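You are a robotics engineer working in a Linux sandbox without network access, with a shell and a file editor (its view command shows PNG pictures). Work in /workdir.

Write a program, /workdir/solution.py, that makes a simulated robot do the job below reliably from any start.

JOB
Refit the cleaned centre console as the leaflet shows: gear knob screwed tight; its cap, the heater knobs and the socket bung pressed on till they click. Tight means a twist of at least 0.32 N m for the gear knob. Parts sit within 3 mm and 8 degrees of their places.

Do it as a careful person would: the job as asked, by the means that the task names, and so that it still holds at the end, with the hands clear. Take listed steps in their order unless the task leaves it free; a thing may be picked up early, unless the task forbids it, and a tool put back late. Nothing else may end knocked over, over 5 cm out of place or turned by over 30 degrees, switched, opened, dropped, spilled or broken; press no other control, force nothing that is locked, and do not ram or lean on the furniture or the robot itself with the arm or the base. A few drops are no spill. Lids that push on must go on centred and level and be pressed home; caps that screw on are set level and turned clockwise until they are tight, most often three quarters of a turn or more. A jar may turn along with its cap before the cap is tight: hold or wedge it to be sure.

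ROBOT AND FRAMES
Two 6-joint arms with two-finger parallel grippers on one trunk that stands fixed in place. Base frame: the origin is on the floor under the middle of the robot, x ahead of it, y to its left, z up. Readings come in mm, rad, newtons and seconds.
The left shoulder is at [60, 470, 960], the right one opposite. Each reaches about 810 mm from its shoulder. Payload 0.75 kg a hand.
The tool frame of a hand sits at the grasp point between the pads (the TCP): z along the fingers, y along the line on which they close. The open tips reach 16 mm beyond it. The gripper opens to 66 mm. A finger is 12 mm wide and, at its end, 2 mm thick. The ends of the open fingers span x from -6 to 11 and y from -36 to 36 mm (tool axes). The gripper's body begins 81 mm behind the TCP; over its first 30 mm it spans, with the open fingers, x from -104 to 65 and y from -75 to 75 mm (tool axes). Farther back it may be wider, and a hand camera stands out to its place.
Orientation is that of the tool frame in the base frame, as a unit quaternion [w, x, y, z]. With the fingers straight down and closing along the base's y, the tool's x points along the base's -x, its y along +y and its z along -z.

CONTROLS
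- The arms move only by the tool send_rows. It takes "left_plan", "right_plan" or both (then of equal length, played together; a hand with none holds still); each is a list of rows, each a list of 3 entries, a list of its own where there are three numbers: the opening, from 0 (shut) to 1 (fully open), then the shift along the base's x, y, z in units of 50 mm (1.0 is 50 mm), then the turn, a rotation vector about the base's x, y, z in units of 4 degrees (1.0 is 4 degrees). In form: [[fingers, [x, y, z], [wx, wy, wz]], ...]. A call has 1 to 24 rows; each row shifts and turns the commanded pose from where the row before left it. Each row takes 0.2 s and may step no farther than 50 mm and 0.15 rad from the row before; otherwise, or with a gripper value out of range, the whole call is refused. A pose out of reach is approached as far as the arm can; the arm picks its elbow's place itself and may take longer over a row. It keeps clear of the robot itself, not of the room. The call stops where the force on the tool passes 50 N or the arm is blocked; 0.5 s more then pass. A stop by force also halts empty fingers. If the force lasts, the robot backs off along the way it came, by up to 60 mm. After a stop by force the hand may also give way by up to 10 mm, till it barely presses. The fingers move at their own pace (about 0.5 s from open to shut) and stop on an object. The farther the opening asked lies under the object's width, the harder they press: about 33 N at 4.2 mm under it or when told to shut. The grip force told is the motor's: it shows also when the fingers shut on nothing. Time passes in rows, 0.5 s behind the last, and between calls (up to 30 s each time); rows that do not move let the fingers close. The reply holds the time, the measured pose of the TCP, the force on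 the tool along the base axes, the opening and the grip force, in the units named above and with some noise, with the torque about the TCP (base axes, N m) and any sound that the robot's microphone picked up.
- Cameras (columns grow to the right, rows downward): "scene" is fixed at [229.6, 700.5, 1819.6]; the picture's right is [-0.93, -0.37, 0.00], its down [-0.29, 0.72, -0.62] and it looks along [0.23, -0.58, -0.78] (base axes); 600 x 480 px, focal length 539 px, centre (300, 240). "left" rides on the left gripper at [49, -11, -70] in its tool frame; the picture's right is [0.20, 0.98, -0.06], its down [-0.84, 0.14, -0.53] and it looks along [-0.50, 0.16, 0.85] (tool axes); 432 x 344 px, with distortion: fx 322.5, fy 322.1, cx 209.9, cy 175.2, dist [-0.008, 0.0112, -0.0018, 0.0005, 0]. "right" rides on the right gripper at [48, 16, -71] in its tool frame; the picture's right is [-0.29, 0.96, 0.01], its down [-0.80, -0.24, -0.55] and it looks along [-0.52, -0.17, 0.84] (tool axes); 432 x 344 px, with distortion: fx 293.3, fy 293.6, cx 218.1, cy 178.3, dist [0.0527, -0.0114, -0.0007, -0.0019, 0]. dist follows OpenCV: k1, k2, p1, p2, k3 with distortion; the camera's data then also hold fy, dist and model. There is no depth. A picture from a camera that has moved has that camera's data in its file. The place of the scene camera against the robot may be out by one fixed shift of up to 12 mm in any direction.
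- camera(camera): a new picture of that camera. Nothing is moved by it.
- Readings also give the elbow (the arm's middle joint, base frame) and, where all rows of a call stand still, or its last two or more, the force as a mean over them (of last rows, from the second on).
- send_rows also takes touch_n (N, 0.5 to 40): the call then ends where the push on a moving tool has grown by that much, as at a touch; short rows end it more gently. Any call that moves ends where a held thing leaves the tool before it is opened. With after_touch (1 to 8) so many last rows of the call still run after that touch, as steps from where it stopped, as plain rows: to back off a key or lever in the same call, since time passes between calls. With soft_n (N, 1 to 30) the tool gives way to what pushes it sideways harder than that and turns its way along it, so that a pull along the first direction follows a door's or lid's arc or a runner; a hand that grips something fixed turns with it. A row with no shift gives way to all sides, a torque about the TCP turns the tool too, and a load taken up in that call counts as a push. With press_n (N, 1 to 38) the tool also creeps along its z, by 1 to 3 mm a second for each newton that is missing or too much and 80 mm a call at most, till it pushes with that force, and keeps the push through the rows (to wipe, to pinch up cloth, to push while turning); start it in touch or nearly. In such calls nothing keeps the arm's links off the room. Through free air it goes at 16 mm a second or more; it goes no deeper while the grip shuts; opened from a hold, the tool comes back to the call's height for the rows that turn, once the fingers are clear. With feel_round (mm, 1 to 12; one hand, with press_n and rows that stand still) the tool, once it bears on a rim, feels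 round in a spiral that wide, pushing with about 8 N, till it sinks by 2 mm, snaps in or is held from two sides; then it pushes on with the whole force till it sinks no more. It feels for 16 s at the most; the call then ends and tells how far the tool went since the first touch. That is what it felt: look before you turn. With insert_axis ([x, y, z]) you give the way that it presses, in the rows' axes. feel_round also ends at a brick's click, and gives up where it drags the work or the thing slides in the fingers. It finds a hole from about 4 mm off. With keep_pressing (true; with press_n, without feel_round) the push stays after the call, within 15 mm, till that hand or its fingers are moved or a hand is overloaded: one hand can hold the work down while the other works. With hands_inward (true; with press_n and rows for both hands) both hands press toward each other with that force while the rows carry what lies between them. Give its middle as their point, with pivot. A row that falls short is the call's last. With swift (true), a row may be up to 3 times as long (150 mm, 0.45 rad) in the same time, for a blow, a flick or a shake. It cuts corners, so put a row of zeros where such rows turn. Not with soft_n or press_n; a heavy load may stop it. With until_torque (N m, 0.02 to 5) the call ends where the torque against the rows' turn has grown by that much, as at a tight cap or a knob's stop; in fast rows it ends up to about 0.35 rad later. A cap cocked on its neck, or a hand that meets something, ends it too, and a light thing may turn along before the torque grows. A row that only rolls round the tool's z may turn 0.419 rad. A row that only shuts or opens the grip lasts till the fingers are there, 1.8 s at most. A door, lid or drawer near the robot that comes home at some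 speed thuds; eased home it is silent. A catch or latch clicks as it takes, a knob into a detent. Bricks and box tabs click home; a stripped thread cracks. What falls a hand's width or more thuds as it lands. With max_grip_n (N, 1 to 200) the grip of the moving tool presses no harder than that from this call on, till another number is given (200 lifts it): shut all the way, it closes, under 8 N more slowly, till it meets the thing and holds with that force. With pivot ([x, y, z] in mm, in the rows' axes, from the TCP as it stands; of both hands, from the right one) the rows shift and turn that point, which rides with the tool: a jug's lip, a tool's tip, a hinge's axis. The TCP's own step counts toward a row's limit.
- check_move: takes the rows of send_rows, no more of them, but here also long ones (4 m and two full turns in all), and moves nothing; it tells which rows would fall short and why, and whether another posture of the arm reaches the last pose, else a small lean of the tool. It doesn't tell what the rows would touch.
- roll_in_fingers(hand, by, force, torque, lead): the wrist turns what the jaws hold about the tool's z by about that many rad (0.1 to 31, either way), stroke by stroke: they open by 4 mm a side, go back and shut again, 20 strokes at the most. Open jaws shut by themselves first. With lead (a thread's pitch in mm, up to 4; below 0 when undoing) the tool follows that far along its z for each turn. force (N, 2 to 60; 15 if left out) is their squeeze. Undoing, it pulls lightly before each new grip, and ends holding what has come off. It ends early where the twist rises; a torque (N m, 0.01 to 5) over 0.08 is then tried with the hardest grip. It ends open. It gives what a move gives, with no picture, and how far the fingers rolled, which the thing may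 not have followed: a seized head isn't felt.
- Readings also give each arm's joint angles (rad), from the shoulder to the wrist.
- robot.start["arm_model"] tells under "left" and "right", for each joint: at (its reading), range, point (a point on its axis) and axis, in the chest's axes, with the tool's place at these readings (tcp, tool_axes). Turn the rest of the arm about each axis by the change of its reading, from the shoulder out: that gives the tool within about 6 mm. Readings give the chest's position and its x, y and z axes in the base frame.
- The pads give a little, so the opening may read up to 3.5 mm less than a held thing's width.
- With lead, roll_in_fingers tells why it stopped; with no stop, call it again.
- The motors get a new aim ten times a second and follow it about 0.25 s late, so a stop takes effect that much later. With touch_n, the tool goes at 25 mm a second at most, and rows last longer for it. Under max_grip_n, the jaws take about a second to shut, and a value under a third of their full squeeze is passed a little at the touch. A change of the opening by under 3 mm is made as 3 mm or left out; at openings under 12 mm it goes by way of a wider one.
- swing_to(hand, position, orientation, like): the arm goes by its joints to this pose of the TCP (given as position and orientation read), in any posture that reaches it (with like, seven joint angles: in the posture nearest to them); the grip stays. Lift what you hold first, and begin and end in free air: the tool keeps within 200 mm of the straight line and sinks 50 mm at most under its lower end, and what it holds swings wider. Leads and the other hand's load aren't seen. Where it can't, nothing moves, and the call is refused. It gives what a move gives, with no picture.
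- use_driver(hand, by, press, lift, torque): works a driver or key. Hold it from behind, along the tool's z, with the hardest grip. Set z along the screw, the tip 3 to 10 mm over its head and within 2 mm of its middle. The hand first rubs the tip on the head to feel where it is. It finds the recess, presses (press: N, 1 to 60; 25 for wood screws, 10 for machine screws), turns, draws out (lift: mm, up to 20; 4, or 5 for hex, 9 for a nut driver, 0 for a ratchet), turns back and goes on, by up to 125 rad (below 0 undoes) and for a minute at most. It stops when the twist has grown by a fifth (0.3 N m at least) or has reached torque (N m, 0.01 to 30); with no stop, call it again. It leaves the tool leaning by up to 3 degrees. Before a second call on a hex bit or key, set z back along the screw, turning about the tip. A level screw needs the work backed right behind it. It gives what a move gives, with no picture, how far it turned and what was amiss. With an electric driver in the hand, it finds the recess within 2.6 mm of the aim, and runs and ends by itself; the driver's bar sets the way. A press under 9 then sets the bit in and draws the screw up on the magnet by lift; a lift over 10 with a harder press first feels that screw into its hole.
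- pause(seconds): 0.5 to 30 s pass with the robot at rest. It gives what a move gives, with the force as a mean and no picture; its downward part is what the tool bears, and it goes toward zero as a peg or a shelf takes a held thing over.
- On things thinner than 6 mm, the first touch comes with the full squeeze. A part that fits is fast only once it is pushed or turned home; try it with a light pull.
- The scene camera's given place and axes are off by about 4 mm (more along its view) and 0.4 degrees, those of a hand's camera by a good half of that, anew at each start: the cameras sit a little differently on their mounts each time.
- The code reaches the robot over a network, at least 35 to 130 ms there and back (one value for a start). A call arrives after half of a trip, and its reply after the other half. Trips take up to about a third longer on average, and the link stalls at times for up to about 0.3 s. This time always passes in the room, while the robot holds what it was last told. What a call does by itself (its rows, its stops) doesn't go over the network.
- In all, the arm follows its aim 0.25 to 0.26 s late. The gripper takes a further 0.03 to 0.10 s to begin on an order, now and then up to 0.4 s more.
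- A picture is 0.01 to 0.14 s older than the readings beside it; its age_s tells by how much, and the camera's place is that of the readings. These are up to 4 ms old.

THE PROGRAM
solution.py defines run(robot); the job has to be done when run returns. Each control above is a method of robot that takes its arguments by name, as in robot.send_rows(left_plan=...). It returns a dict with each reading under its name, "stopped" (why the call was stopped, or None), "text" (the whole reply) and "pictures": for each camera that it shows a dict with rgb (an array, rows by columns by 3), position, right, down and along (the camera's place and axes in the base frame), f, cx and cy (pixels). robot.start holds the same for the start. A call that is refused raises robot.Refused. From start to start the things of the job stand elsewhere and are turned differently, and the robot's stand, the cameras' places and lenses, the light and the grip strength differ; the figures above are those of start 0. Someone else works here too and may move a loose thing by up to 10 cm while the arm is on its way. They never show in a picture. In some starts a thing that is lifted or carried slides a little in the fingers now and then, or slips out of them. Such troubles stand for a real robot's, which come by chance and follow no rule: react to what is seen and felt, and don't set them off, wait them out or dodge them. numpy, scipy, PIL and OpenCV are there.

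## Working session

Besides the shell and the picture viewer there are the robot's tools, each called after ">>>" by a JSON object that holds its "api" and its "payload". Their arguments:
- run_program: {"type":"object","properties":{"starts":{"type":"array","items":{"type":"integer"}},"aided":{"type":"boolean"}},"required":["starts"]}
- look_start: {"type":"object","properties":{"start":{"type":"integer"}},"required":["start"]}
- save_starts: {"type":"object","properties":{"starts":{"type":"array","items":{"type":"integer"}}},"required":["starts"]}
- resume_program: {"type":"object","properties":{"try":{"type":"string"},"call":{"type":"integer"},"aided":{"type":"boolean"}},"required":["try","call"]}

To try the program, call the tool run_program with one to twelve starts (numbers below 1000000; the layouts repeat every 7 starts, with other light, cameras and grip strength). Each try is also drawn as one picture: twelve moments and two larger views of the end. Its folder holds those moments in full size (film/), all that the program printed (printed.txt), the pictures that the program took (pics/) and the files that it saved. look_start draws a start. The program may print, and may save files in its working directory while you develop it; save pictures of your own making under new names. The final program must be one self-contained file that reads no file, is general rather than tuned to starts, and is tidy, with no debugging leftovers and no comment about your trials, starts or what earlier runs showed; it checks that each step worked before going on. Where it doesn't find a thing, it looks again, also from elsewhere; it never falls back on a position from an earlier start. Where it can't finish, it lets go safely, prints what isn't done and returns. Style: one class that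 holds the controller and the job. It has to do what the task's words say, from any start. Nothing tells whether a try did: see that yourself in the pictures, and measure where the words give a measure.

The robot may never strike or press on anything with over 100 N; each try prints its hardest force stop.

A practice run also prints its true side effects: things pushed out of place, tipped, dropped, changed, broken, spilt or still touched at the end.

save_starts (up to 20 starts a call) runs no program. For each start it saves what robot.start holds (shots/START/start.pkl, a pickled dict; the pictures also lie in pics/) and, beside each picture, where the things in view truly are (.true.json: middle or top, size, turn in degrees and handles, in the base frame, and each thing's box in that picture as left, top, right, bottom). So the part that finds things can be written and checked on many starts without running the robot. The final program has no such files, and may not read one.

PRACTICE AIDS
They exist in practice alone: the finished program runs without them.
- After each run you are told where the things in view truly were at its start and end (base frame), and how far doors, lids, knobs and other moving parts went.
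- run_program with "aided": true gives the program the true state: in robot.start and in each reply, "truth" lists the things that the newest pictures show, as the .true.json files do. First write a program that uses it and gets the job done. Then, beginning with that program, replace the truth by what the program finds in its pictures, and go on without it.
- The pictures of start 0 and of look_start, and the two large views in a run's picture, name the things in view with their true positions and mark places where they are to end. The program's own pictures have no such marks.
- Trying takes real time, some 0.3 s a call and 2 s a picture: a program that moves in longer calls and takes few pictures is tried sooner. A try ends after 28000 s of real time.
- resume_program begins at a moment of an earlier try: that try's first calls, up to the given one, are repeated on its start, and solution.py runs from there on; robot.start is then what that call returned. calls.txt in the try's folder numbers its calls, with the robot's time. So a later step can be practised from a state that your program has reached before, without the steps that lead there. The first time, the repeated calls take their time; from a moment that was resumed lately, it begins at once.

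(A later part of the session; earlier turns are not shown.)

```bash
cd /workdir; cat src/a_math* src/b_shapes* src/d_things*
```

```text
import functools
import itertools
from types import SimpleNamespace as Record

import cv2
import numpy as np
from scipy.optimize import linear_sum_assignment
from scipy.spatial import ConvexHull
from scipy.spatial.transform import Rotation

# ---------------------------------------------------------------- poses (4 x 4, mm and rad)

DEG = np.pi / 180
UP = np.array([0.0, 0.0, 1.0])
FINGERS_DOWN = np.diag([-1.0, 1.0, -1.0, 1.0])
norm = np.linalg.norm


def shift(x=0.0, y=0.0, z=0.0):
    pose = np.eye(4)
    pose[:3, 3] = x, y, z
    return pose


def turn_z(angle):
    c, s = np.cos(angle), np.sin(angle)
    return np.array([[c, -s, 0, 0], [s, c, 0, 0], [0, 0, 1, 0], [0, 0, 0, 1.0]])


def turn_y(angle):
    c, s = np.cos(angle), np.sin(angle)
    return np.array([[c, 0, s, 0], [0, 1, 0, 0], [-s, 0, c, 0], [0, 0, 0, 1.0]])


def as_pose(step):
    """The pose given by a shift and a rotation vector."""
    pose = shift(*step[:3])
    pose[:3, :3] = cv2.Rodrigues(np.array(step[3:6], float))[0]
    return pose


def as_step(pose):
    """The shift and the rotation vector of a pose."""
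    m = pose[:3, :3]
    axis = np.array([m[2, 1] - m[1, 2], m[0, 2] - m[2, 0], m[1, 0] - m[0, 1]]) / 2
    sine, cosine = norm(axis), (np.trace(m) - 1) / 2
    if cosine < -0.9:
        return np.concatenate([pose[:3, 3], Rotation.from_matrix(m).as_rotvec()])
    return np.concatenate([pose[:3, 3], axis * (np.arctan2(sine, cosine) / sine if sine > 1e-9 else 1.0)])


def inverse(pose):
    back = np.eye(4)
    back[:3, :3] = pose[:3, :3].T
    back[:3, 3] = -pose[:3, 3] @ pose[:3, :3]
    return back


def carry(pose, points):
    return np.asarray(points, float) @ pose[:3, :3].T + pose[:3, 3]


def adjoint(pose):
    """Takes a small step in the pose's own frame to the same step in the outer frame."""
    m = np.zeros((6, 6))
    m[:3, :3] = m[3:, 3:] = pose[:3, :3]
    m[:3, 3:] = np.cross(pose[:3, 3], pose[:3, :3].T).T
    return m


def blend(first, second, share):
    """The pose that share of the straight way from the first to the second."""
    return first @ as_pose(as_step(inverse(first) @ second) * share)


def yaw_of(pose):
    return np.arctan2(pose[1, 0] - pose[0, 1], pose[0, 0] + pose[1, 1])


def upright(pose):
    return shift(*pose[:3, 3]) @ turn_z(yaw_of(pose))


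def lean_of(pose):
    return np.arccos(np.clip(pose[2, 2], -1, 1))


def wrap(angle, period=2 * np.pi):
    return (angle + period / 2) % period - period / 2


def unit(vectors):
    return vectors / np.maximum(norm(vectors, axis=-1, keepdims=True), 1e-9)


def spread(*sigmas):
    """Covariance from three deviations in mm and three in degrees."""
    return np.diag((np.array(sigmas, float) * [1, 1, 1, DEG, DEG, DEG]) ** 2)


def scatter(pose, covariance, count):
    """Poses that are strewn round a pose."""
    return [pose @ as_pose(step) for step in np.random.default_rng(0).multivariate_normal(np.zeros(6), covariance, count)]


def grid(middle, half, pitch):
    """Level points in a rectangle round a middle."""
    x, y = np.meshgrid(*(np.arange(-reach, reach + 0.1, pitch) for reach in half))
    return np.column_stack([x.ravel(), y.ravel(), 0 * x.ravel()]) + middle


def depth_inside(area, points):
    """How far points lie inside the hull of an area's points, seen from above."""
    sides = ConvexHull(area[:, :2]).equations
    return -(points[:, :2] @ sides[:, :2].T + sides[:, 2]).max(1)


# ---------------------------------------------------------------- outlines
# An edge row holds a point, its tangent, the brighter side (1: left of the tangent, -1: right, 0: either)
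# and a weight. Loops run anticlockwise seen from above, so their left is their inside.

def edge_rows(points, tangents, bright=0, weight=1.0):
    rows = np.empty((len(points), 8))
    rows[:, :3], rows[:, 3:6], rows[:, 6], rows[:, 7] = points, tangents, bright, weight
    return rows


def line(start, end, pitch=2.0, **style):
    start, end = np.array(start, float), np.array(end, float)
    count = max(2, round(norm(end - start) / pitch))
    return edge_rows(start + np.outer((np.arange(count) + 0.5) / count, end - start), unit(end - start), **style)


def polygon(corners, pitch, **style):
    return np.vstack([line((*start, 0), (*end, 0), pitch, **style) for start, end in zip(corners, corners[1:] + corners[:1])])


def circle(x, y, z, radius, count=40, **style):
    angle = (np.arange(count) + 0.5) * 2 * np.pi / count
    c, s = np.cos(angle), np.sin(angle)
    return edge_rows(np.column_stack([x + radius * c, y + radius * s, 0 * c + z]), np.column_stack([-s, c, 0 * c]), **style)


def oblong(x, y, z, half_x, half_y, corner=0.0, pitch=2.0, **style):
    """A rectangle whose corners are rounded or, if they are small, left out."""
    a, b = half_x - corner, half_y - corner
    ends = (((half_x, -b), (half_x, b)), ((a, half_y), (-a, half_y)), ((-half_x, b), (-half_x, -b)), ((-a, -half_y), (a, -half_y)))
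    rows = [line((*start, 0), (*end, 0), pitch, **style) for start, end in ends]
    if corner > 3:
        arcs = circle(0, 0, 0, corner, 4 * max(1, round(1.5 * corner / pitch)), **style)
        arcs[:, :2] += np.sign(arcs[:, :2]) * [a, b]
        rows.append(arcs)
    rows = np.vstack(rows)
    rows[:, :3] += x, y, z
    return rows


def outward(loop):
    return np.column_stack([loop[:, 4], -loop[:, 3], np.zeros(len(loop))])


def slant(loop, eye):
    """For each point of a level loop, how far the eye is outside it for each mm that it is above."""
    sight = eye - loop[:, :3]
    return (sight * outward(loop)).sum(1) / np.maximum(sight[:, 2], 1e-3)


def rod_sides(x, y, low, high, radius, eye, **style):
    """The two sides of an upright cylinder as seen from the eye."""
    towards = np.arctan2(eye[1] - y, eye[0] - x)
    half = np.arccos(min(radius / max(np.hypot(eye[0] - x, eye[1] - y), 1e-6), 1))
    (x0, y0), (x1, y1) = ((x + radius * np.cos(a), y + radius * np.sin(a)) for a in (towards + half, towards - half))
    return np.vstack([line((x0, y0, low), (x0, y0, high), **style), line((x1, y1, high), (x1, y1, low), **style)])


def finger_outline(gap):
    """The outline of both fingers in the tool's frame, as the hand's camera sees it."""
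    lines = (((-14.5, 3.46, -20), (-3.15, 0.33, 12)), ((-0.95, -0.07, 16), (5.25, -0.07, 16)),
             ((8.66, 3.25, 13), (13.53, 13.74, -11)))
    return np.vstack([line(*((x, side * (gap / 2 + y), z) for x, y, z in ends), pitch=1.2, bright=side)
                      for side in (-1, 1) for ends in lines])


def finger_hulls(gap):
    """Convex pieces in the tool's frame that cover the fingers and their feet."""
    finger = [(-1.73, 0, 16), (8.05, 0, 16), (8.05, 1.95, 16), (-1.73, 1.95, 16), (-31, 8, -66), (-31, 38, -66),
              (19, 5.2, -38), (19, 25.6, -38), (19, 8, -66), (19, 38, -66)]
    foot = [(x, y, z) for x, z in ((14, -28), (22, -33), (26, -43), (26, -62), (0, -62)) for y in (6.5, 30)]
    return [(np.array(piece, float) + [0, gap / 2, 0]) * [1, side, 1] for side in (-1, 1) for piece in (finger, foot)]


def make_solid(half_x, half_y, *profile):
    """A profile of (radius, height, shade of the next face) swept round a rectangle, which may be a point.

    The profile runs outward along the bottom, up the outside and inward over the top.
    """
    table = np.array(profile, float)
    corners, shade = table[:, :2], table[:-1, 2]
    run = unit(np.diff(corners, axis=0))
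    if half_x:
        ring = oblong(0, 0, 0, half_x, half_y, min(half_x / 6, 2), (half_x + half_y) / 11)
    else:
        ring = circle(0, 0, 0, 0)
    section = np.zeros((260, 260), np.uint8)
    cv2.fillPoly(section, [np.rint((np.where(corners == 0, [-2, 0], corners) + 2) * 64).astype(np.int32)], 1, shift=4)
    return Record(core=np.array([half_x, half_y], float), corners=corners, shade=shade, ring=ring,
                  normals=np.column_stack([run[:, 1], -run[:, 0]]), section=cv2.erode(section, np.ones((3, 3))))


def swept(solid, corners):
    """Points all round a solid for each (radius, height)."""
    return solid.ring[:, :3] + corners[:, None, :1] * outward(solid.ring) + corners[:, None, 1:] * UP


def pierces(solid, points, directions):
    """Whether rays from points pass through a solid."""
    path = points[:, None] + np.geomspace(0.8, 70, 22)[:, None] * directions[:, None]
    radius = norm(np.maximum(np.abs(path[..., :2]) - solid.core, 0), axis=-1)
    cell = np.clip(np.rint((np.stack([path[..., 2], radius]) + 2) * 4), 0, 259).astype(int)
    return solid.section[cell[0], cell[1]].any(1)


def solid_rings(solid, eye):
    """The level edges of a solid that show from the eye: rims, creases and changes of shade."""
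    points = swept(solid, solid.corners[1:-1])
    sight = unit(eye - points)
    sight = np.stack([(sight * outward(solid.ring)).sum(-1), sight[..., 2]], -1)
    lower, upper = solid.normals[:-1, None], solid.normals[1:, None]
    lower_shows, upper_shows = (sight * lower).sum(-1), (sight * upper).sum(-1)
    bend = np.arctan2(lower[..., 0] * upper[..., 1] - lower[..., 1] * upper[..., 0], (lower * upper).sum(-1))
    step = np.diff(solid.shade)[:, None]
    rim = (lower_shows * upper_shows < 0) & (bend > 0)
    both = np.minimum(lower_shows, upper_shows) > 0.12
    painted = both & (np.abs(step) > 0.2)
    crease = both & ~painted & (np.abs(bend) > 40 * DEG)
    rows = np.empty(points.shape[:2] + (8,))
    rows[..., :3], rows[..., 3:6] = points, solid.ring[:, 3:6]
    rows[..., 6] = np.sign(np.where(rim, upper_shows, np.where(painted, step, upper[..., 1] - lower[..., 1])))
    rows[..., 7] = np.where(crease, 0.3 * np.abs(bend), 1.0)
    shade = np.where(upper_shows > 0, solid.shade[1:, None], solid.shade[:-1, None])
    return rows[painted | crease], rows[rim], shade[rim]


def solid_sides(solid, eye):
    """The outline of a solid's flanks, with the solid to the left, and their shades."""
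    rows, shades = [np.empty((0, 8))], []
    for low, high, (out, up), shade in zip(solid.corners, solid.corners[1:], solid.normals, solid.shade):
        if out < 0.3 or high[1] - low[1] < 3:
            continue
        for signs in ((1, 1), (-1, 1), (-1, -1), (1, -1)) if solid.core[0] else ((0, 0),):
            x, y = solid.core * signs
            cosine = (low[0] - up * (eye[2] - low[1]) / out) / max(np.hypot(eye[0] - x, eye[1] - y), 1e-6)
            for side in (1, -1) if abs(cosine) < 1 else ():
                angle = np.arctan2(eye[1] - y, eye[0] - x) + side * np.arccos(cosine)
                c, s = np.cos(angle), np.sin(angle)
                if c * signs[0] >= 0 and s * signs[1] >= 0:
                    rows.append(line(*((x + r * c, y + r * s, z) for r, z in (low, high)[::side]), pitch=2.5))
                    shades += [shade] * len(rows[-1])
    return np.vstack(rows), shades


def solids_outline(solids, eye):
    """All edges of a part that show from the eye."""
    rows = []
    for solid in solids:
        inner, rims, rim_shades = solid_rings(solid, eye)
        sides, side_shades = solid_sides(solid, eye)
        outer, dark = np.vstack([rims, sides]), np.concatenate([rim_shades, side_shades]) < 0.25
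        backed = pierces(solid, outer[:, :3], unit(outer[:, :3] - eye))
        outer[:, 6] *= np.where(backed, 1, -1.0 * dark)
        outer[:, 7] *= np.where(backed & dark, 0.4, 1)
        rows += [inner, outer]
    rows = np.vstack(rows)
    sight = unit(eye - rows[:, :3])
    return rows[~np.any([pierces(solid, rows[:, :3], sight) for solid in solids], axis=0)]


# ---------------------------------------------------------------- the console and its parts
# Sizes are nominal; one common scale is measured at run time. A part's frame is at the middle of its
# foot. The console's is at the middle of its top face, with x from the heater end to the cup end.

DARK, MID, LIGHT = 0.1, 0.5, 0.8
CONSOLE_HALF = np.array([200.0, 80.0])
CONSOLE_HEIGHT = 45.0
LEVER_X, LEVER_TOP = -35.0, 72.8
THREAD_START, THREAD_END = 68.6, 58.0
HEATER_X, SPINDLE_Y, SPINDLE_TOP = -168.0, 50.0, 11.0
SWITCH_HOLES = [(x, y) for x in (-112.0, 42.0) for y in (42.0, 0.0, -42.0)]
CUP_HOLES = [(105.0, 38.0), (105.0, -38.0)]
COIN_X = 170.0
CHAMFER = 1.25
SNUG, TIGHT = 0.4, 0.8  # torques as read, which include about 0.2 N m of the wrist's friction
HARDEST_PRESS = 42
POSSIBLE, LIKELY, SURE = 0.48, 0.6, 0.75  # shares of an outline that lie on edges
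COLOUR_NAMES = ("white", "red", "orange", "yellow", "green", "blue")


def make_kind(name, solids, widths, tips, sunk=0.0, entry=None, fit="loose", bite=4.0, hollow=False):
    """A kind of part.

    widths: where it is held, across x and y (one if it can be held from any side); tips: height of the
    fingertips; sunk: how much of it its seat hides; entry: how far above its seat it first meets the console;
    fit: loose, click or screw; bite: how far behind the tips the fingers bear on it; hollow: it would squash
    in a grip, so the fingers spread inside it.
    """
    half = np.max([solid.core + solid.corners[:, 0].max() for solid in solids], axis=0)
    crown = solids[-1]
    top = crown.corners[:, 1].argmax()
    return Record(name=name, solids=solids, widths=widths, tips=tips, sunk=sunk, entry=entry or sunk, fit=fit, bite=bite,
                  hollow=hollow, half=half, height=crown.corners[top, 1], round=half[0] == half[1], shade=crown.shade[top],
                  open=crown.corners[-1, 1] < crown.corners[top, 1], face=swept(crown, crown.corners[[top]] - [2, 0])[0],
                  lookalikes=[np.eye(4)] + [turn_z(90 * DEG)] * bool(1 < half.max() / half.min() < 1.5),
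                  skin=np.vstack([swept(solid, solid.corners)[:, ::2].reshape(-1, 3) for solid in solids]))


SWITCH = make_kind("switch", [
    make_solid(10.9, 12.9, (0, CHAMFER, DARK), (0.1, CHAMFER, DARK), (0.1, 14.3, DARK), (0, 14.5, DARK)),
    make_solid(9, 11, (0, 14.5, MID), (1.6, 14.5, MID), (2, 15.2, MID), (2, 24.1, MID), (1.73, 25.1, MID), (1, 25.83, MID),
               (0.05, 26.1, MID), (0, 26.1, MID))],
    widths=(22, 26), tips=16, sunk=14)
BUNG = make_kind("socket bung", [
    make_solid(0, 0, (0, 0, MID), (9.1, 0, MID), (10, 0.9, MID), (10, 15.1, DARK), (12.3, 15.1, DARK), (12.3, 27.7, DARK),
               (10, 30, DARK), (7.6, 30, MID), (4.9, 30, DARK), (0, 30, DARK))],
    widths=(24,), tips=18, sunk=15.4, fit="click")
HEATER_KNOB = make_kind("heater knob", [
    make_solid(0, 0, (0, 0, DARK), (15.6, 0, DARK), (16.8, 1.2, DARK), (17.1, 14.6, LIGHT), (17.1, 18.2, DARK), (14.7, 20, DARK),
               (0, 20, DARK))],
    widths=(34,), tips=5, entry=SPINDLE_TOP, fit="click")
COIN_HOLDER = make_kind("coin holder", [
    make_solid(12.1, 45.1, (0, 0, 0.3), (4.7, 0, 0.3), (4.9, 28.5, 0.3), (4.2, 29.2, 0.45), (2.3, 29.2, 0.3), (2.3, 4.2, 0.3),
               (1.9, 3.4, 0.3), (1.1, 3, 0.3), (0, 3, 0.3))],
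    widths=(34, 100), tips=18, sunk=16)
CUP_LINER = make_kind("cup liner", [
    make_solid(0, 0, (0, 0, DARK), (27.4, 0, DARK), (29, 1.6, DARK), (29, 44.2, LIGHT), (29, 47.3, DARK), (27.8, 47.4, DARK),
               (26.1, 47.4, DARK), (26.1, 7.4, DARK), (25.6, 6.4, DARK), (24.6, 5.9, DARK), (0, 5.9, DARK))],
    widths=(52,), tips=37, sunk=36, bite=10, hollow=True)
GAITER = make_kind("gaiter", [
    make_solid(39, 35, (0, 0, MID), (2.7, 0, MID), (2.7, 8.4, LIGHT), (0, 8.4, LIGHT)),
    make_solid(0, 0, (0, 8.4, DARK), (34.8, 8.4, DARK), (29.2, 18.5, DARK), (20.5, 32, DARK), (12.8, 40.5, DARK),
               (12.8, 54, DARK), (5.6, 54, DARK), (5.6, 10, DARK), (0, 10, DARK))],
    widths=(25.6,), tips=42, sunk=6, entry=LEVER_TOP + 6)
COLLAR = make_kind("collar", [
    make_solid(0, 0, (5.3, 0, MID), (13.9, 0, MID), (15, 1.1, MID), (15, 9.5, LIGHT), (5.3, 9.5, DARK), (5.3, 0, DARK))],
    widths=(30,), tips=1.5, entry=LEVER_TOP - 48)
GEAR_KNOB = make_kind("gear knob", [
    make_solid(0, 0, (0, 0, DARK), (12.4, 0, DARK), (12.8, 0.4, DARK), (12.8, 8.6, DARK), (19.6, 18.3, DARK), (21.9, 25.5, DARK),
               (22, 35.7, DARK), (20.7, 39.3, DARK), (16.1, 46, DARK), (11.3, 46, DARK), (11.3, 39.3, DARK), (0, 39.3, DARK))],
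    widths=(44,), tips=16, entry=LEVER_TOP - THREAD_START, fit="screw", bite=13)
KNOB_CAP = make_kind("knob cap", [
    make_solid(0, 0, (0, 0, MID), (7.1, 0, MID), (10, 2.9, MID), (10, 5.5, MID), (15, 5.5, MID), (15.5, 6, MID),
               (15.5, 13.4, LIGHT), (14.1, 15.1, LIGHT), (0, 15.1, LIGHT))],
    widths=(31,), tips=8, sunk=6, fit="click")
KINDS = (SWITCH, BUNG, HEATER_KNOB, COIN_HOLDER, CUP_LINER, GAITER, COLLAR, GEAR_KNOB, KNOB_CAP)

# The leaflet's steps in their order, each with its parts and their seats on the console.
STEPS = ([(SWITCH, x, y, -SWITCH.sunk) for x, y in SWITCH_HOLES[:3]],
         [(SWITCH, x, y, -SWITCH.sunk) for x, y in SWITCH_HOLES[3:]],
         [(BUNG, HEATER_X, 0, -BUNG.sunk)] + [(HEATER_KNOB, HEATER_X, y, 0) for y in (SPINDLE_Y, -SPINDLE_Y)],
         [(CUP_LINER, x, y, -CUP_LINER.sunk) for x, y in CUP_HOLES] + [(COIN_HOLDER, COIN_X, 0, -COIN_HOLDER.sunk)],
         [(GAITER, LEVER_X, 0, -GAITER.sunk)],
         [(COLLAR, LEVER_X, 0, GAITER.height - GAITER.sunk)],
         [(GEAR_KNOB, LEVER_X, 0, THREAD_END)],
         [(KNOB_CAP, LEVER_X, 0, THREAD_END + GEAR_KNOB.height - KNOB_CAP.sunk)])

HOLE_EDGES = np.vstack([circle(HEATER_X, 0, 0, 10.3, 24, bright=-1), oblong(COIN_X, 0, 0, 17.75, 50.65, 1.5, 4, bright=-1),
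                        oblong(LEVER_X, 0, 0, 43.1, 39.1, 1.5, 4, bright=-1, weight=0.5)]
                       + [oblong(x, y, 0, 11.55, 13.55, 1.5, 3, bright=-1) for x, y in SWITCH_HOLES]
                       + [circle(x, y, 0, 29.35, 48, bright=-1) for x, y in CUP_HOLES])
RIM_EDGES = oblong(0, 0, 0, *CONSOLE_HALF, 14, 5, weight=0.5)
DOT_EDGES = np.vstack([circle(HEATER_X + 21 * np.cos(angle), y + 21 * np.sin(angle), 0.2, 1.2, 4, weight=0.7)
                       for y in (-SPINDLE_Y, SPINDLE_Y) for angle in np.linspace(-25, 205, 8) * DEG])


def console_outline(eye):
    """The edges of the empty console that show from the eye."""
    holes, rim = HOLE_EDGES.copy(), RIM_EDGES.copy()
    near_side = slant(holes, eye)[:, None] > 1
    holes[:, :3] += CHAMFER * np.where(near_side, outward(holes), -UP)
    rim[:, 6] = slant(rim, eye) > 0.1
    rows = [holes, rim, DOT_EDGES, rod_sides(LEVER_X, 0, 10, 70, 5, eye, weight=0.5)]
    for y in (-SPINDLE_Y, SPINDLE_Y):
        rows += [rod_sides(HEATER_X, y, 3, 10, 3.2, eye, weight=0.5), circle(HEATER_X, y, SPINDLE_TOP, 2.8, 10, bright=1, weight=0.5)]
    return np.vstack(rows)


def rigid(edges):
    return lambda eye: edges


def doubt_of(kind, covariance):
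    """The covariance of a part's pose; the yaw of a round one cannot be seen and is left alone."""
    keep = np.array([1, 1, 1, 1, 1, not kind.round])
    return covariance * np.outer(keep, keep)


def scaled(outline, scale):
    return lambda eye: outline(eye / scale) * [scale, scale, scale, 1, 1, 1, 1, 1]


def part_outline(kind, scale, seated=False):
    def outline(eye):
        edges = solids_outline(kind.solids, eye)
        return edges[edges[:, 2] > kind.sunk + 1] if seated else edges
    return scaled(outline, scale)


# The leaflet is a board on a stand. Its frame is at the middle of its lower edge, with y up the sheet.
LEAFLET_HALF, LEAFLET_HEIGHT = 216.5, 311.0
LEAFLET_SLOPE = as_pose([0, 0, 0, 60 * DEG, 0, 0])
PLAN_MIDDLE, PLAN_SCALE = np.array([126.8, 43.6]), 0.36
PLAN_SWITCHES = PLAN_MIDDLE + PLAN_SCALE * np.array(SWITCH_HOLES)
PLAN_RIM = oblong(*PLAN_MIDDLE, 0, *PLAN_SCALE * CONSOLE_HALF, 5, 4, bright=-1)
PLAN_EDGES = np.vstack([PLAN_RIM] + [oblong(x, y, 0, 3.9, 4.6, 1, bright=1, weight=0.5) for x, y in PLAN_SWITCHES])
LEAFLET_EDGES = np.vstack([PLAN_RIM, oblong(0, LEAFLET_HEIGHT / 2, 0, LEAFLET_HALF, LEAFLET_HEIGHT / 2, 0, 14, bright=1),
                           polygon([(-103, 42), (32, 10), (42, 59), (-94, 85)], 5, bright=-1),
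                           polygon([(-208, 217), (-119, 198), (-113, 229), (-202, 246)], 5, bright=-1)])
```

```bash
cd /workdir; cat src/c_vision* src/e_arm*
```

```text
# ---------------------------------------------------------------- pictures and edge fitting

def make_view(picture):
    """A picture freed of its lens's distortion, with its stated pose and a mask of the pixels that may be used."""
    left, _, right = np.linalg.svd(np.array([picture["right"], picture["down"], picture["along"]], float).T)
    pose = shift(*picture["position"])
    pose[:3, :3] = left @ right
    focal = np.array([picture["f"], picture.get("fy", picture["f"])], float)
    centre = np.array([picture["cx"], picture["cy"]], float) - 0.5
    matrix = np.array([[focal[0], 0, centre[0]], [0, focal[1], centre[1]], [0, 0, 1]])
    rgb = np.asarray(picture["rgb"], np.float32)
    source = cv2.initUndistortRectifyMap(matrix, np.array(picture.get("dist", np.zeros(5)), float), None, matrix,
                                         rgb.shape[1::-1], cv2.CV_32FC1)
    free = cv2.remap(np.ones(rgb.shape[:2], np.uint8), *source, cv2.INTER_NEAREST)
    rgb = np.clip(cv2.remap(rgb, *source, cv2.INTER_CUBIC, borderMode=cv2.BORDER_REPLICATE), 0, 255)
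    return Record(rgb=rgb.astype(np.uint8), soft=cv2.GaussianBlur(rgb, (0, 0), 0.7), stated=pose, pose=pose, focal=focal,
                  centre=centre, free=cv2.erode(free, np.ones((5, 5)), borderValue=0), slopes={}, range=np.inf)


def project(view, points):
    """Pixels of points given in the camera's frame; those behind it land far outside."""
    return np.clip(points[..., :2] / np.maximum(points[..., 2:], 1e-3) * view.focal + view.centre, -2e4, 2e4)


def rays(view, pixels):
    """Unit lines of sight of pixels, in the camera's frame."""
    return unit(np.pad((np.array(pixels) - view.centre) / view.focal, ((0, 0), (0, 1)), constant_values=1))


def sample(image, pixels):
    """Values of an image between its pixels."""
    flat = np.asarray(pixels, np.float32).reshape(-1, 2)
    padded = np.zeros((-(-max(len(flat), 1) // 512) * 512, 2), np.float32)
    padded[:len(flat)] = flat
    values = cv2.remap(image, padded.reshape(-1, 512, 2), None, cv2.INTER_LINEAR, borderMode=cv2.BORDER_REPLICATE)
    return values.reshape(len(padded), -1)[:len(flat)].reshape(np.shape(pixels)[:-1] + image.shape[2:])


def cells(view, pixels):
    """Rows and columns of pixels; those outside the picture go to its border."""
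    return tuple(np.clip(pixels[..., 1 - axis] + 0.5, 0, view.free.shape[axis] - 1).astype(int) for axis in (0, 1))


def usable(view, pixels, free=None):
    """Which pixels lie in the picture and are not masked."""
    return (view.free if free is None else free)[cells(view, pixels)] > 0


def blot(view, mask, points, margin, value=0):
    """Paints the hull of points (camera frame), widened by a margin in pixels, into a mask."""
    points = points[points[:, 2] > 3]
    if len(points) > 2:
        hull = cv2.convexHull(np.rint(project(view, points)).astype(np.int32))
        cv2.fillConvexPoly(mask, hull, value)
        if margin >= 1:
            cv2.polylines(mask, [hull], True, value, int(2 * margin))


def edge_pixels(view, pose, edges):
    """Pixels and picture normals of edges: rows of point, tangent, bright side and weight."""
    points = carry(pose, edges[:, :3])
    pixels = project(view, points)
    along = unit(project(view, points + 0.05 * edges[:, 3:6] @ pose[:3, :3].T) - pixels)
    pixels[points[:, 2] < 10] = -1e4
    return pixels, np.column_stack([along[:, 1], -along[:, 0]])


def edge_candidates(view, pixels, normals, bright, reach):
    """Offsets along each normal of the three clearest steps in colour, and how clear they are (0 to 1)."""
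    pitch = 0.5 if reach < 6 else 1.0
    offsets = np.arange(-reach - 2 * pitch, reach + 2.1 * pitch, pitch)
    line = pixels[:, None] + offsets[:, None] * normals[:, None]
    side = 1.3 * normals[:, None, ::-1] * [1, -1]
    profile = (sample(view.soft, line) + sample(view.soft, line + side) + sample(view.soft, line - side)) / 3
    slope = (profile[:, 2:] - profile[:, :-2]) / (2 * pitch)
    size = np.sqrt((slope ** 2).mean(-1))
    size[slope.sum(-1) * bright[:, None] < 0] = 0
    before, middle, after = size[:, :-2], size[:, 1:-1], size[:, 2:]
    contrast = np.maximum(middle - 1.0, 0) / (profile[:, 2:-2].mean(-1) + 60)
    clear = np.where((middle >= before) & (middle > after), contrast / (contrast + 0.025), 0)
    where = offsets[2:-2] + pitch * np.clip(0.5 * (before - after) / np.minimum(before - 2 * middle + after, -1e-6), -1, 1)
    best = np.argsort(-clear, axis=1)[:, :3]
    return np.take_along_axis(where, best, 1), np.take_along_axis(clear, best, 1)


def fit_edges(view, outline, pose, covariance, reaches=(6, 3, 2), expected=None, free=None):
    """Moves a model (pose: in the camera's frame) onto the picture's edges.

    outline(eye) gives its edges as seen from a point. The covariance, in the model's frame, holds
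    it near the expected pose. Gives the pose, what the picture tells about it (info), how much of
    the outline was in view (seen) and the share of that which lies on edges (support).
    """
    expected = pose if expected is None else expected
    stiffness = np.linalg.inv(covariance + np.diag([1e-4] * 3 + [1e-8] * 3))
    result = Record(pose=pose, info=np.zeros((6, 6)), support=0.0, seen=0.0, count=0, strain=0.0)
    for reach in reaches:
        every = outline(inverse(pose)[:3, 3])
        pixels, normals = edge_pixels(view, pose, every)
        keep = usable(view, pixels, free)
        if keep.sum() < 8:
            return result
        edges, pixels, normals = every[keep], pixels[keep], normals[keep]
        where, clear = edge_candidates(view, pixels, normals, edges[:, 6], reach)
        rank = clear * (clear / np.maximum(clear[:, :1], 1e-6)) ** 2
        index = np.arange(len(edges))
        for width in np.maximum(reach * np.array([0.7, 0.45, 0.3, 0.2]), 0.6):
            points = carry(pose, edges[:, :3])
            misses = where - ((project(view, points) - pixels) * normals).sum(1)[:, None]
            votes = rank / (1 + (misses / width) ** 2) ** 2
            pick = votes.argmax(1)
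            miss, weight = misses[index, pick], votes[index, pick] * edges[:, 7] * 0.5
            across = normals * view.focal / points[:, 2:]
            pull = np.column_stack([across, -(across * points[:, :2]).sum(1) / points[:, 2]]) @ pose[:3, :3]
            jacobian = np.hstack([pull, np.cross(edges[:, :3], pull)])
            info = jacobian.T @ (jacobian * weight[:, None])
            away = as_step(inverse(expected) @ pose)
            pose = pose @ as_pose(np.linalg.solve(info + stiffness, jacobian.T @ (weight * miss) - stiffness @ away))
    on_edge = np.minimum(clear[index, pick] / 0.3, 1) * np.exp(-0.5 * (miss / 1.2) ** 2)
    return Record(pose=pose, info=info, support=np.average(on_edge, weights=edges[:, 7]),
                  seen=edges[:, 7].sum() / every[:, 7].sum(), count=on_edge.sum(),
                  strain=np.sqrt(away @ stiffness @ away), edges=edges, miss=miss, on_edge=on_edge)


def slope_maps(view, width):
    """For eight directions, how near (percent) each pixel is to an edge that gets brighter that way; then for either way."""
    if width not in view.slopes:
        dx, dy = (cv2.Sobel(view.soft, cv2.CV_32F, *order, scale=1 / 8) for order in ((1, 0), (0, 1)))
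        channel = (dx ** 2 + dy ** 2).argmax(-1)[..., None]
        size = np.sqrt((dx ** 2 + dy ** 2).mean(-1))
        angle = np.arctan2(np.take_along_axis(dy, channel, 2), np.take_along_axis(dx, channel, 2))[..., 0]
        contrast = np.maximum(size - 1.5, 0) / (view.soft.mean(-1) + 60)
        clear = contrast / (contrast + 0.02) * view.free
        disc = cv2.getStructuringElement(cv2.MORPH_ELLIPSE, (2 * width - 1,) * 2)
        maps = np.array([cv2.GaussianBlur(cv2.dilate(clear * np.maximum(np.cos(angle - k * np.pi / 4), 0) ** 4, disc),
                                          (0, 0), 0.5 * width) for k in range(8)], np.float32)
        either = np.maximum(maps, np.roll(maps, 4, 0))
        crossing = 0.5 * np.roll(either, 2, 0)
        view.slopes[width] = np.rint(100 * np.concatenate([maps - crossing, either - crossing])).astype(np.int8)
    return view.slopes[width]


def match_edges(view, pixels, normals, edges, width, free=None):
    """For each row of pixels that the edges may have: how well they lie on the picture's, and how much of them is in view."""
    facing = normals * np.where(edges[:, 6:7] < 0, -1, 1)
    layer = np.rint(np.arctan2(facing[:, 1], facing[:, 0]) * 4 / np.pi).astype(int) % 8 + 8 * (edges[:, 6] == 0)
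    rows, columns = cells(view, pixels)
    shown, weight = (view.free if free is None else free)[rows, columns], edges[:, 7] / edges[:, 7].sum()
    return (slope_maps(view, width)[layer, rows, columns] * shown) @ weight / 100, shown @ weight


def remembered(outline):
    """An outline that is worked out only once for all eyes in about the same direction."""
    cached = functools.cache(lambda direction: outline(400 * unit(np.array(direction))))
    return lambda eye: cached(tuple(np.rint(8 * unit(eye))))


def sweep(views, outline, rests, places, width):
    """How well a model matches the views at each of many places, in each of its rests (poses at the origin)."""
    total, seen = np.zeros((2, len(rests), len(places)))
    tiles, outline = places[:, 0] // 120 + 100 * (places[:, 1] // 120), remembered(outline)
    for view in views:
        points = carry(inverse(view.pose), places)
        shown = usable(view, project(view, points)) & (norm(points, axis=1) < view.range)
        for tile, (index, rest) in itertools.product(np.unique(tiles[shown]), enumerate(rests)):
            inside = np.flatnonzero(shown & (tiles == tile))
            pose = inverse(view.pose) @ shift(*places[inside].mean(0)) @ rest
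            edges, sharpness = outline(inverse(pose)[:3, 3]), min(view.focal[0] / norm(pose[:3, 3]), 1)
            edges = edges[::1 + len(edges) // 80]
            pixels = project(view, edges[:, :3] @ pose[:3, :3].T + points[inside, None])
            match, share = match_edges(view, pixels, edge_pixels(view, pose, edges)[1], edges, width)
            total[index, inside] += sharpness * match
            seen[index, inside] += sharpness * share
    return total / (seen + 0.15)


def best_places(views, outline, rests, places, width, count):
    """The few poses, well apart, at which a model matches the views best."""
    scores = sweep(views, outline, rests, places, width)
    poses = []
    for _ in range(count):
        rest, place = np.unravel_index(scores.argmax(), scores.shape)
        poses.append(shift(*places[place]) @ rests[rest])
        scores[:, norm(places - places[place], axis=1) < 18] = -1
    return poses


def search_edges(view, outline, poses, radius, count=3, free=None):
    """Slides the outlines of some poses over the picture; gives the best few, swung about the camera to match."""
    width = 2 if radius < 25 else 3
    steps = np.arange(-(radius // width), radius // width + 1) * width
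    shifts = np.array([s for s in itertools.product(steps, steps) if np.hypot(*s) <= radius], float)
    size = np.array(view.free.shape[::-1])
    found = []
    for pose in poses:
        edges = outline(inverse(pose)[:3, 3])
        pixels, normals = edge_pixels(view, pose, edges)
        near = np.flatnonzero(((pixels > -radius) & (pixels < size + radius)).all(1))
        if len(near) < 8:
            continue
        near = near[::1 + len(near) // 250]
        match, shown = match_edges(view, pixels[near] + shifts[:, None], normals[near], edges[near], width, free)
        scores = match - 0.2 * shown
        middle = np.clip(np.median(pixels[near], axis=0), 0, size)
        for _ in range(count):
            best = scores.argmax()
            old, new = rays(view, [middle, middle + shifts[best]])
            found.append((scores[best], as_pose([0, 0, 0, *np.cross(old, new)]) @ pose))
            scores[norm(shifts - shifts[best], axis=1) < 3 * width] = -1
    return [pose for _, pose in sorted(found, key=lambda item: -item[0])[:count]]


def best_fit(view, outline, poses, covariance, radius, count=2, free=None, reaches=(8, 5, 3, 2)):
    """The best fit within a radius (pixels) of some poses, of which the first is the expected one."""
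    starts = search_edges(view, outline, poses, radius, count, free) or poses[:1]
    return max((fit_edges(view, outline, start, covariance, reaches, poses[0], free) for start in starts),
               key=lambda fit: fit.count * fit.support)


def settled(view, pose, height):
    """A pose moved along the line of sight to a height, and how much larger the thing is if it stands there."""
    sight = pose[:3, 3] - view.pose[:3, 3]
    gain = (height - view.pose[2, 3]) / sight[2]
    return shift(*(gain - 1) * sight) @ pose, gain


def margins(view, places, masks):
    """For each mask, how many mm it reaches round each place; nought for those out of view."""
    points = carry(inverse(view.pose), places)
    where, size = cells(view, project(view, points)), points[:, 2] / view.focal[0] * (norm(points, axis=1) < view.range)
    return np.array([cv2.distanceTransform(mask * view.free, cv2.DIST_L2, 3)[where] * size for mask in masks])


def busy(views, places, radius):
    """Which places show in some view, and in all of these have crossing edges within a radius."""
    shown, plain = np.zeros((2, len(places)), bool)
    for view in views:
        free, *calm = margins(view, places, [True, *(slope_maps(view, 2)[8:12] < 20)])
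        shown |= free > 0
        plain |= np.maximum(calm[:2], calm[2:]).min(0) > radius
    return shown & ~plain


def tint(colours):
    """Hue as a complex number, whose length falls short of one only for nearly grey colours."""
    chroma = colours @ np.exp(2j * np.pi / 3 * np.arange(3))
    return chroma / np.maximum(np.abs(chroma), 0.22 * colours.max(-1) + 1e-6)


def colour_order(colours):
    """The indices of six colours in the order white, red, orange, yellow, green, blue."""
    colours = np.array(colours, float)
    white = (colours.min(1) ** 2 / colours.max(1)).argmax()
    hue = (np.angle(tint(colours / colours[white])) + 60 * DEG) % (2 * np.pi)
    hue[white] = -1
    return np.argsort(hue)


# ---------------------------------------------------------------- the arms

SHOULDERS = {"left": np.array([60.0, 470.0, 960.0]), "right": np.array([60.0, -470.0, 960.0])}
BENCH_MIDDLE = np.array([530.0, 0.0, 740.0])  # only where the first search is centred
ELBOW_AHEAD, UPPER_ARM, FOREARM, HAND = 60.0, 300.0, 300.0, 199.8
LOWEST_ANGLES = np.array([-2.0, -1.2, 0.56, -1.6, 0.2, -2.9])
HIGHEST_ANGLES = np.array([2.0, 1.19, 2.7, 1.6, 2.1, 2.9])
JOINT_PLAY = np.array([4.5, 13.5, 7.5, 2.8, 2.5, 4.2]) / 1000
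JOINT_STIFFNESS = np.array([300, 300, 300, 80, 80, 80]) * 1000.0
ARM_WEIGHTS = (14.3, 4.9, 2.2)
FULL_GAP = 66.0


def arm_frames(hand, angles):
    """The poses of elbow, wrist and tool at these joint angles: waist, shoulder, elbow, forearm roll, wrist pitch and roll."""
    elbow = shift(*SHOULDERS[hand]) @ turn_z(angles[0]) @ turn_y(angles[1]) @ shift(ELBOW_AHEAD, 0, UPPER_ARM) @ turn_y(angles[2])
    wrist = elbow @ shift(z=FOREARM) @ turn_z(angles[3]) @ turn_y(angles[4]) @ turn_z(angles[5])
    return elbow, wrist, wrist @ shift(z=HAND)


def arm_pose(hand, angles):
    return arm_frames(hand, angles)[2]


def joint_give(angles, weights):
    """How far each joint gives under weights (N) that hang at the elbow, the wrist and the tool."""
    energy = [np.array(arm_frames("left", angles + 1e-4 * step))[:, 2, 3] @ weights for step in np.eye(7, 6)]
    return (energy[6] - energy[:6]) / 1e-4 / JOINT_STIFFNESS


def arm_angles(hand, pose):
    """The joint angles for a pose of the tool; out of reach, those of the stretched arm."""
    wrist = pose[:3, 3] - HAND * pose[:3, 2] - SHOULDERS[hand]
    upper, crank = np.hypot(ELBOW_AHEAD, UPPER_ARM), np.arctan2(ELBOW_AHEAD, UPPER_ARM)
    bend = np.arccos(np.clip((wrist @ wrist - upper ** 2 - FOREARM ** 2) / (2 * upper * FOREARM), -1, 1))
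    waist = np.arctan2(wrist[1], wrist[0])
    shoulder = (np.arctan2(norm(wrist[:2]), wrist[2]) - crank
                - np.arctan2(FOREARM * np.sin(bend), upper + FOREARM * np.cos(bend)))
    m = (turn_z(waist) @ turn_y(shoulder + bend + crank)).T @ pose
    return np.array([waist, shoulder, bend + crank, np.arctan2(m[1, 2], m[0, 2]), np.arccos(np.clip(m[2, 2], -1, 1)),
                     np.arctan2(m[2, 1], -m[2, 0])])


def true_pose(hand, angles, errors):
    """Where the tool truly is at read angles; errors: six of the joints, then a shift of the arm's base."""
    return shift(*errors[6:9]) @ arm_pose(hand, angles + errors[:6])


def leaning_tool(point, heading, lean):
    """The tool at a point, fingers down but leaning so that they point towards the heading; they close level."""
    return shift(*point) @ turn_z(heading) @ turn_y(-lean) @ FINGERS_DOWN


def bearing(hand, point):
    return np.arctan2(point[1] - SHOULDERS[hand][1], point[0] - SHOULDERS[hand][0])


def rows_between(first, second, opening):
    """Rows of allowed length that take the commanded pose from the first to the second."""
    travel = second[:3, 3] - first[:3, 3]
    turn = first[:3, :3] @ as_step(inverse(first) @ second)[3:]
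    count = int(max(norm(travel) / 48, norm(turn) / 0.145)) + 1
    return [[float(opening), (travel / (50 * count)).tolist(), (turn / (4 * DEG * count)).tolist()]] * count


def gripper_balls(gap):
    """Balls (middle and radius, in the tool's frame) that stand for the fingers, the camera and the gripper's body."""
    back = np.array([0, 4, 9, 15, 22, 30, 40, 52, 66, 82.0])
    fingers = [np.column_stack([x, side * (gap / 2 + y), 16 - back, 0 * back]) for side in (-1, 1)
               for x in (-1.8 - 0.36 * back, np.minimum(8.1 + 0.21 * back, 26)) for y in (0.1 * back, 2 + 0.44 * back)]
    camera = [(x, y, -73, 10) for x in (40, 55) for y in (-24, -8, 8, 24)]
    body = [(x, y, z, 12) for x in np.linspace(-93, 54, 10) for y in np.linspace(-64, 64, 9) for z in (-92, -112, -132)
            if z == -92 or x in (-93, 54) or abs(y) == 64]
    return np.vstack(fingers + [camera, body])


def block(pose, half, top, corner=0.0):
    """An upright obstacle: a rounded rectangle up to a height."""
    return np.array([*pose[:2, 3], yaw_of(pose), half[0] - corner, half[1] - corner, corner, top])


def block_distances(blocks, points):
    """How far each point is from the nearest block."""
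    x, y, yaw, half_x, half_y, corner, top = np.array(blocks).T[:, :, None]
    dx, dy = points[:, 0] - x, points[:, 1] - y
    along = np.abs(dx * np.cos(yaw) + dy * np.sin(yaw)) - half_x
    across = np.abs(dy * np.cos(yaw) - dx * np.sin(yaw)) - half_y
    aside = np.hypot(np.maximum(along, 0), np.maximum(across, 0)) + np.minimum(np.maximum(along, across), 0) - corner
    above = points[:, 2] - top
    return (np.hypot(np.maximum(aside, 0), np.maximum(above, 0)) + np.minimum(np.maximum(aside, above), 0)).min(0)


# ---------------------------------------------------------------- self-calibration
# The estimate holds, for each arm, nine errors (see true_pose) and six of its camera's mount, then
# the console's x, y, z and yaw and the scale of all things.

ARM_ERRORS = {"left": slice(0, 9), "right": slice(15, 24)}
MOUNT_ERRORS = {"left": slice(9, 15), "right": slice(24, 30)}
ARM_DOUBT = [0.8 * DEG, 0.45 * DEG, 0.45 * DEG, 3 * DEG, 2 * DEG, 3.5 * DEG, 5, 5, 4, 2.5, 2.5, 2.5] + [0.25 * DEG] * 3
FIRST_DOUBT = np.array(2 * ARM_DOUBT + [25, 25, 25, 3 * DEG, 0.06])


def console_pose(estimate):
    return shift(*estimate[30:33]) @ turn_z(estimate[33])


def foreseen(sighting, estimate):
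    """The pose in which a hand's camera should see its fingers or the console, at the size it was sought."""
    camera = as_pose(estimate[MOUNT_ERRORS[sighting.hand]]) @ sighting.mount
    if sighting.angles is None:
        return inverse(camera)
    pose = inverse(true_pose(sighting.hand, sighting.angles, estimate[ARM_ERRORS[sighting.hand]]) @ camera) @ console_pose(estimate)
    pose[:3, 3] *= sighting.scale / estimate[34]
    return pose


def linearised(sighting, estimate):
    """How far a sighting is from what is foreseen, and how the latter follows the estimate."""
    back = inverse(foreseen(sighting, estimate))
    jacobian = np.zeros((6, len(estimate)))
    for index in np.r_[ARM_ERRORS[sighting.hand], MOUNT_ERRORS[sighting.hand], 30:35]:
        nudged = estimate.copy()
        nudged[index] += 1e-5
        jacobian[:, index] = as_step(back @ foreseen(sighting, nudged)) / 1e-5
    return as_step(back @ sighting.pose), jacobian


def updated(estimate, doubt, sighting, about):
    """One step of a Kalman filter, linearised about a given estimate."""
    miss, jacobian = linearised(sighting, about)
    doubt = doubt + np.diag([0] * 30 + [1, 1, 0, 1 / 150, 0]) ** 2 * sighting.slide ** 2
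    gain = np.linalg.solve(jacobian @ doubt @ jacobian.T + sighting.noise, jacobian @ doubt).T
    keep = np.eye(len(estimate)) - gain @ jacobian
    return estimate + gain @ (miss - jacobian @ (estimate - about)), keep @ doubt @ keep.T + gain @ sighting.noise @ gain.T
```

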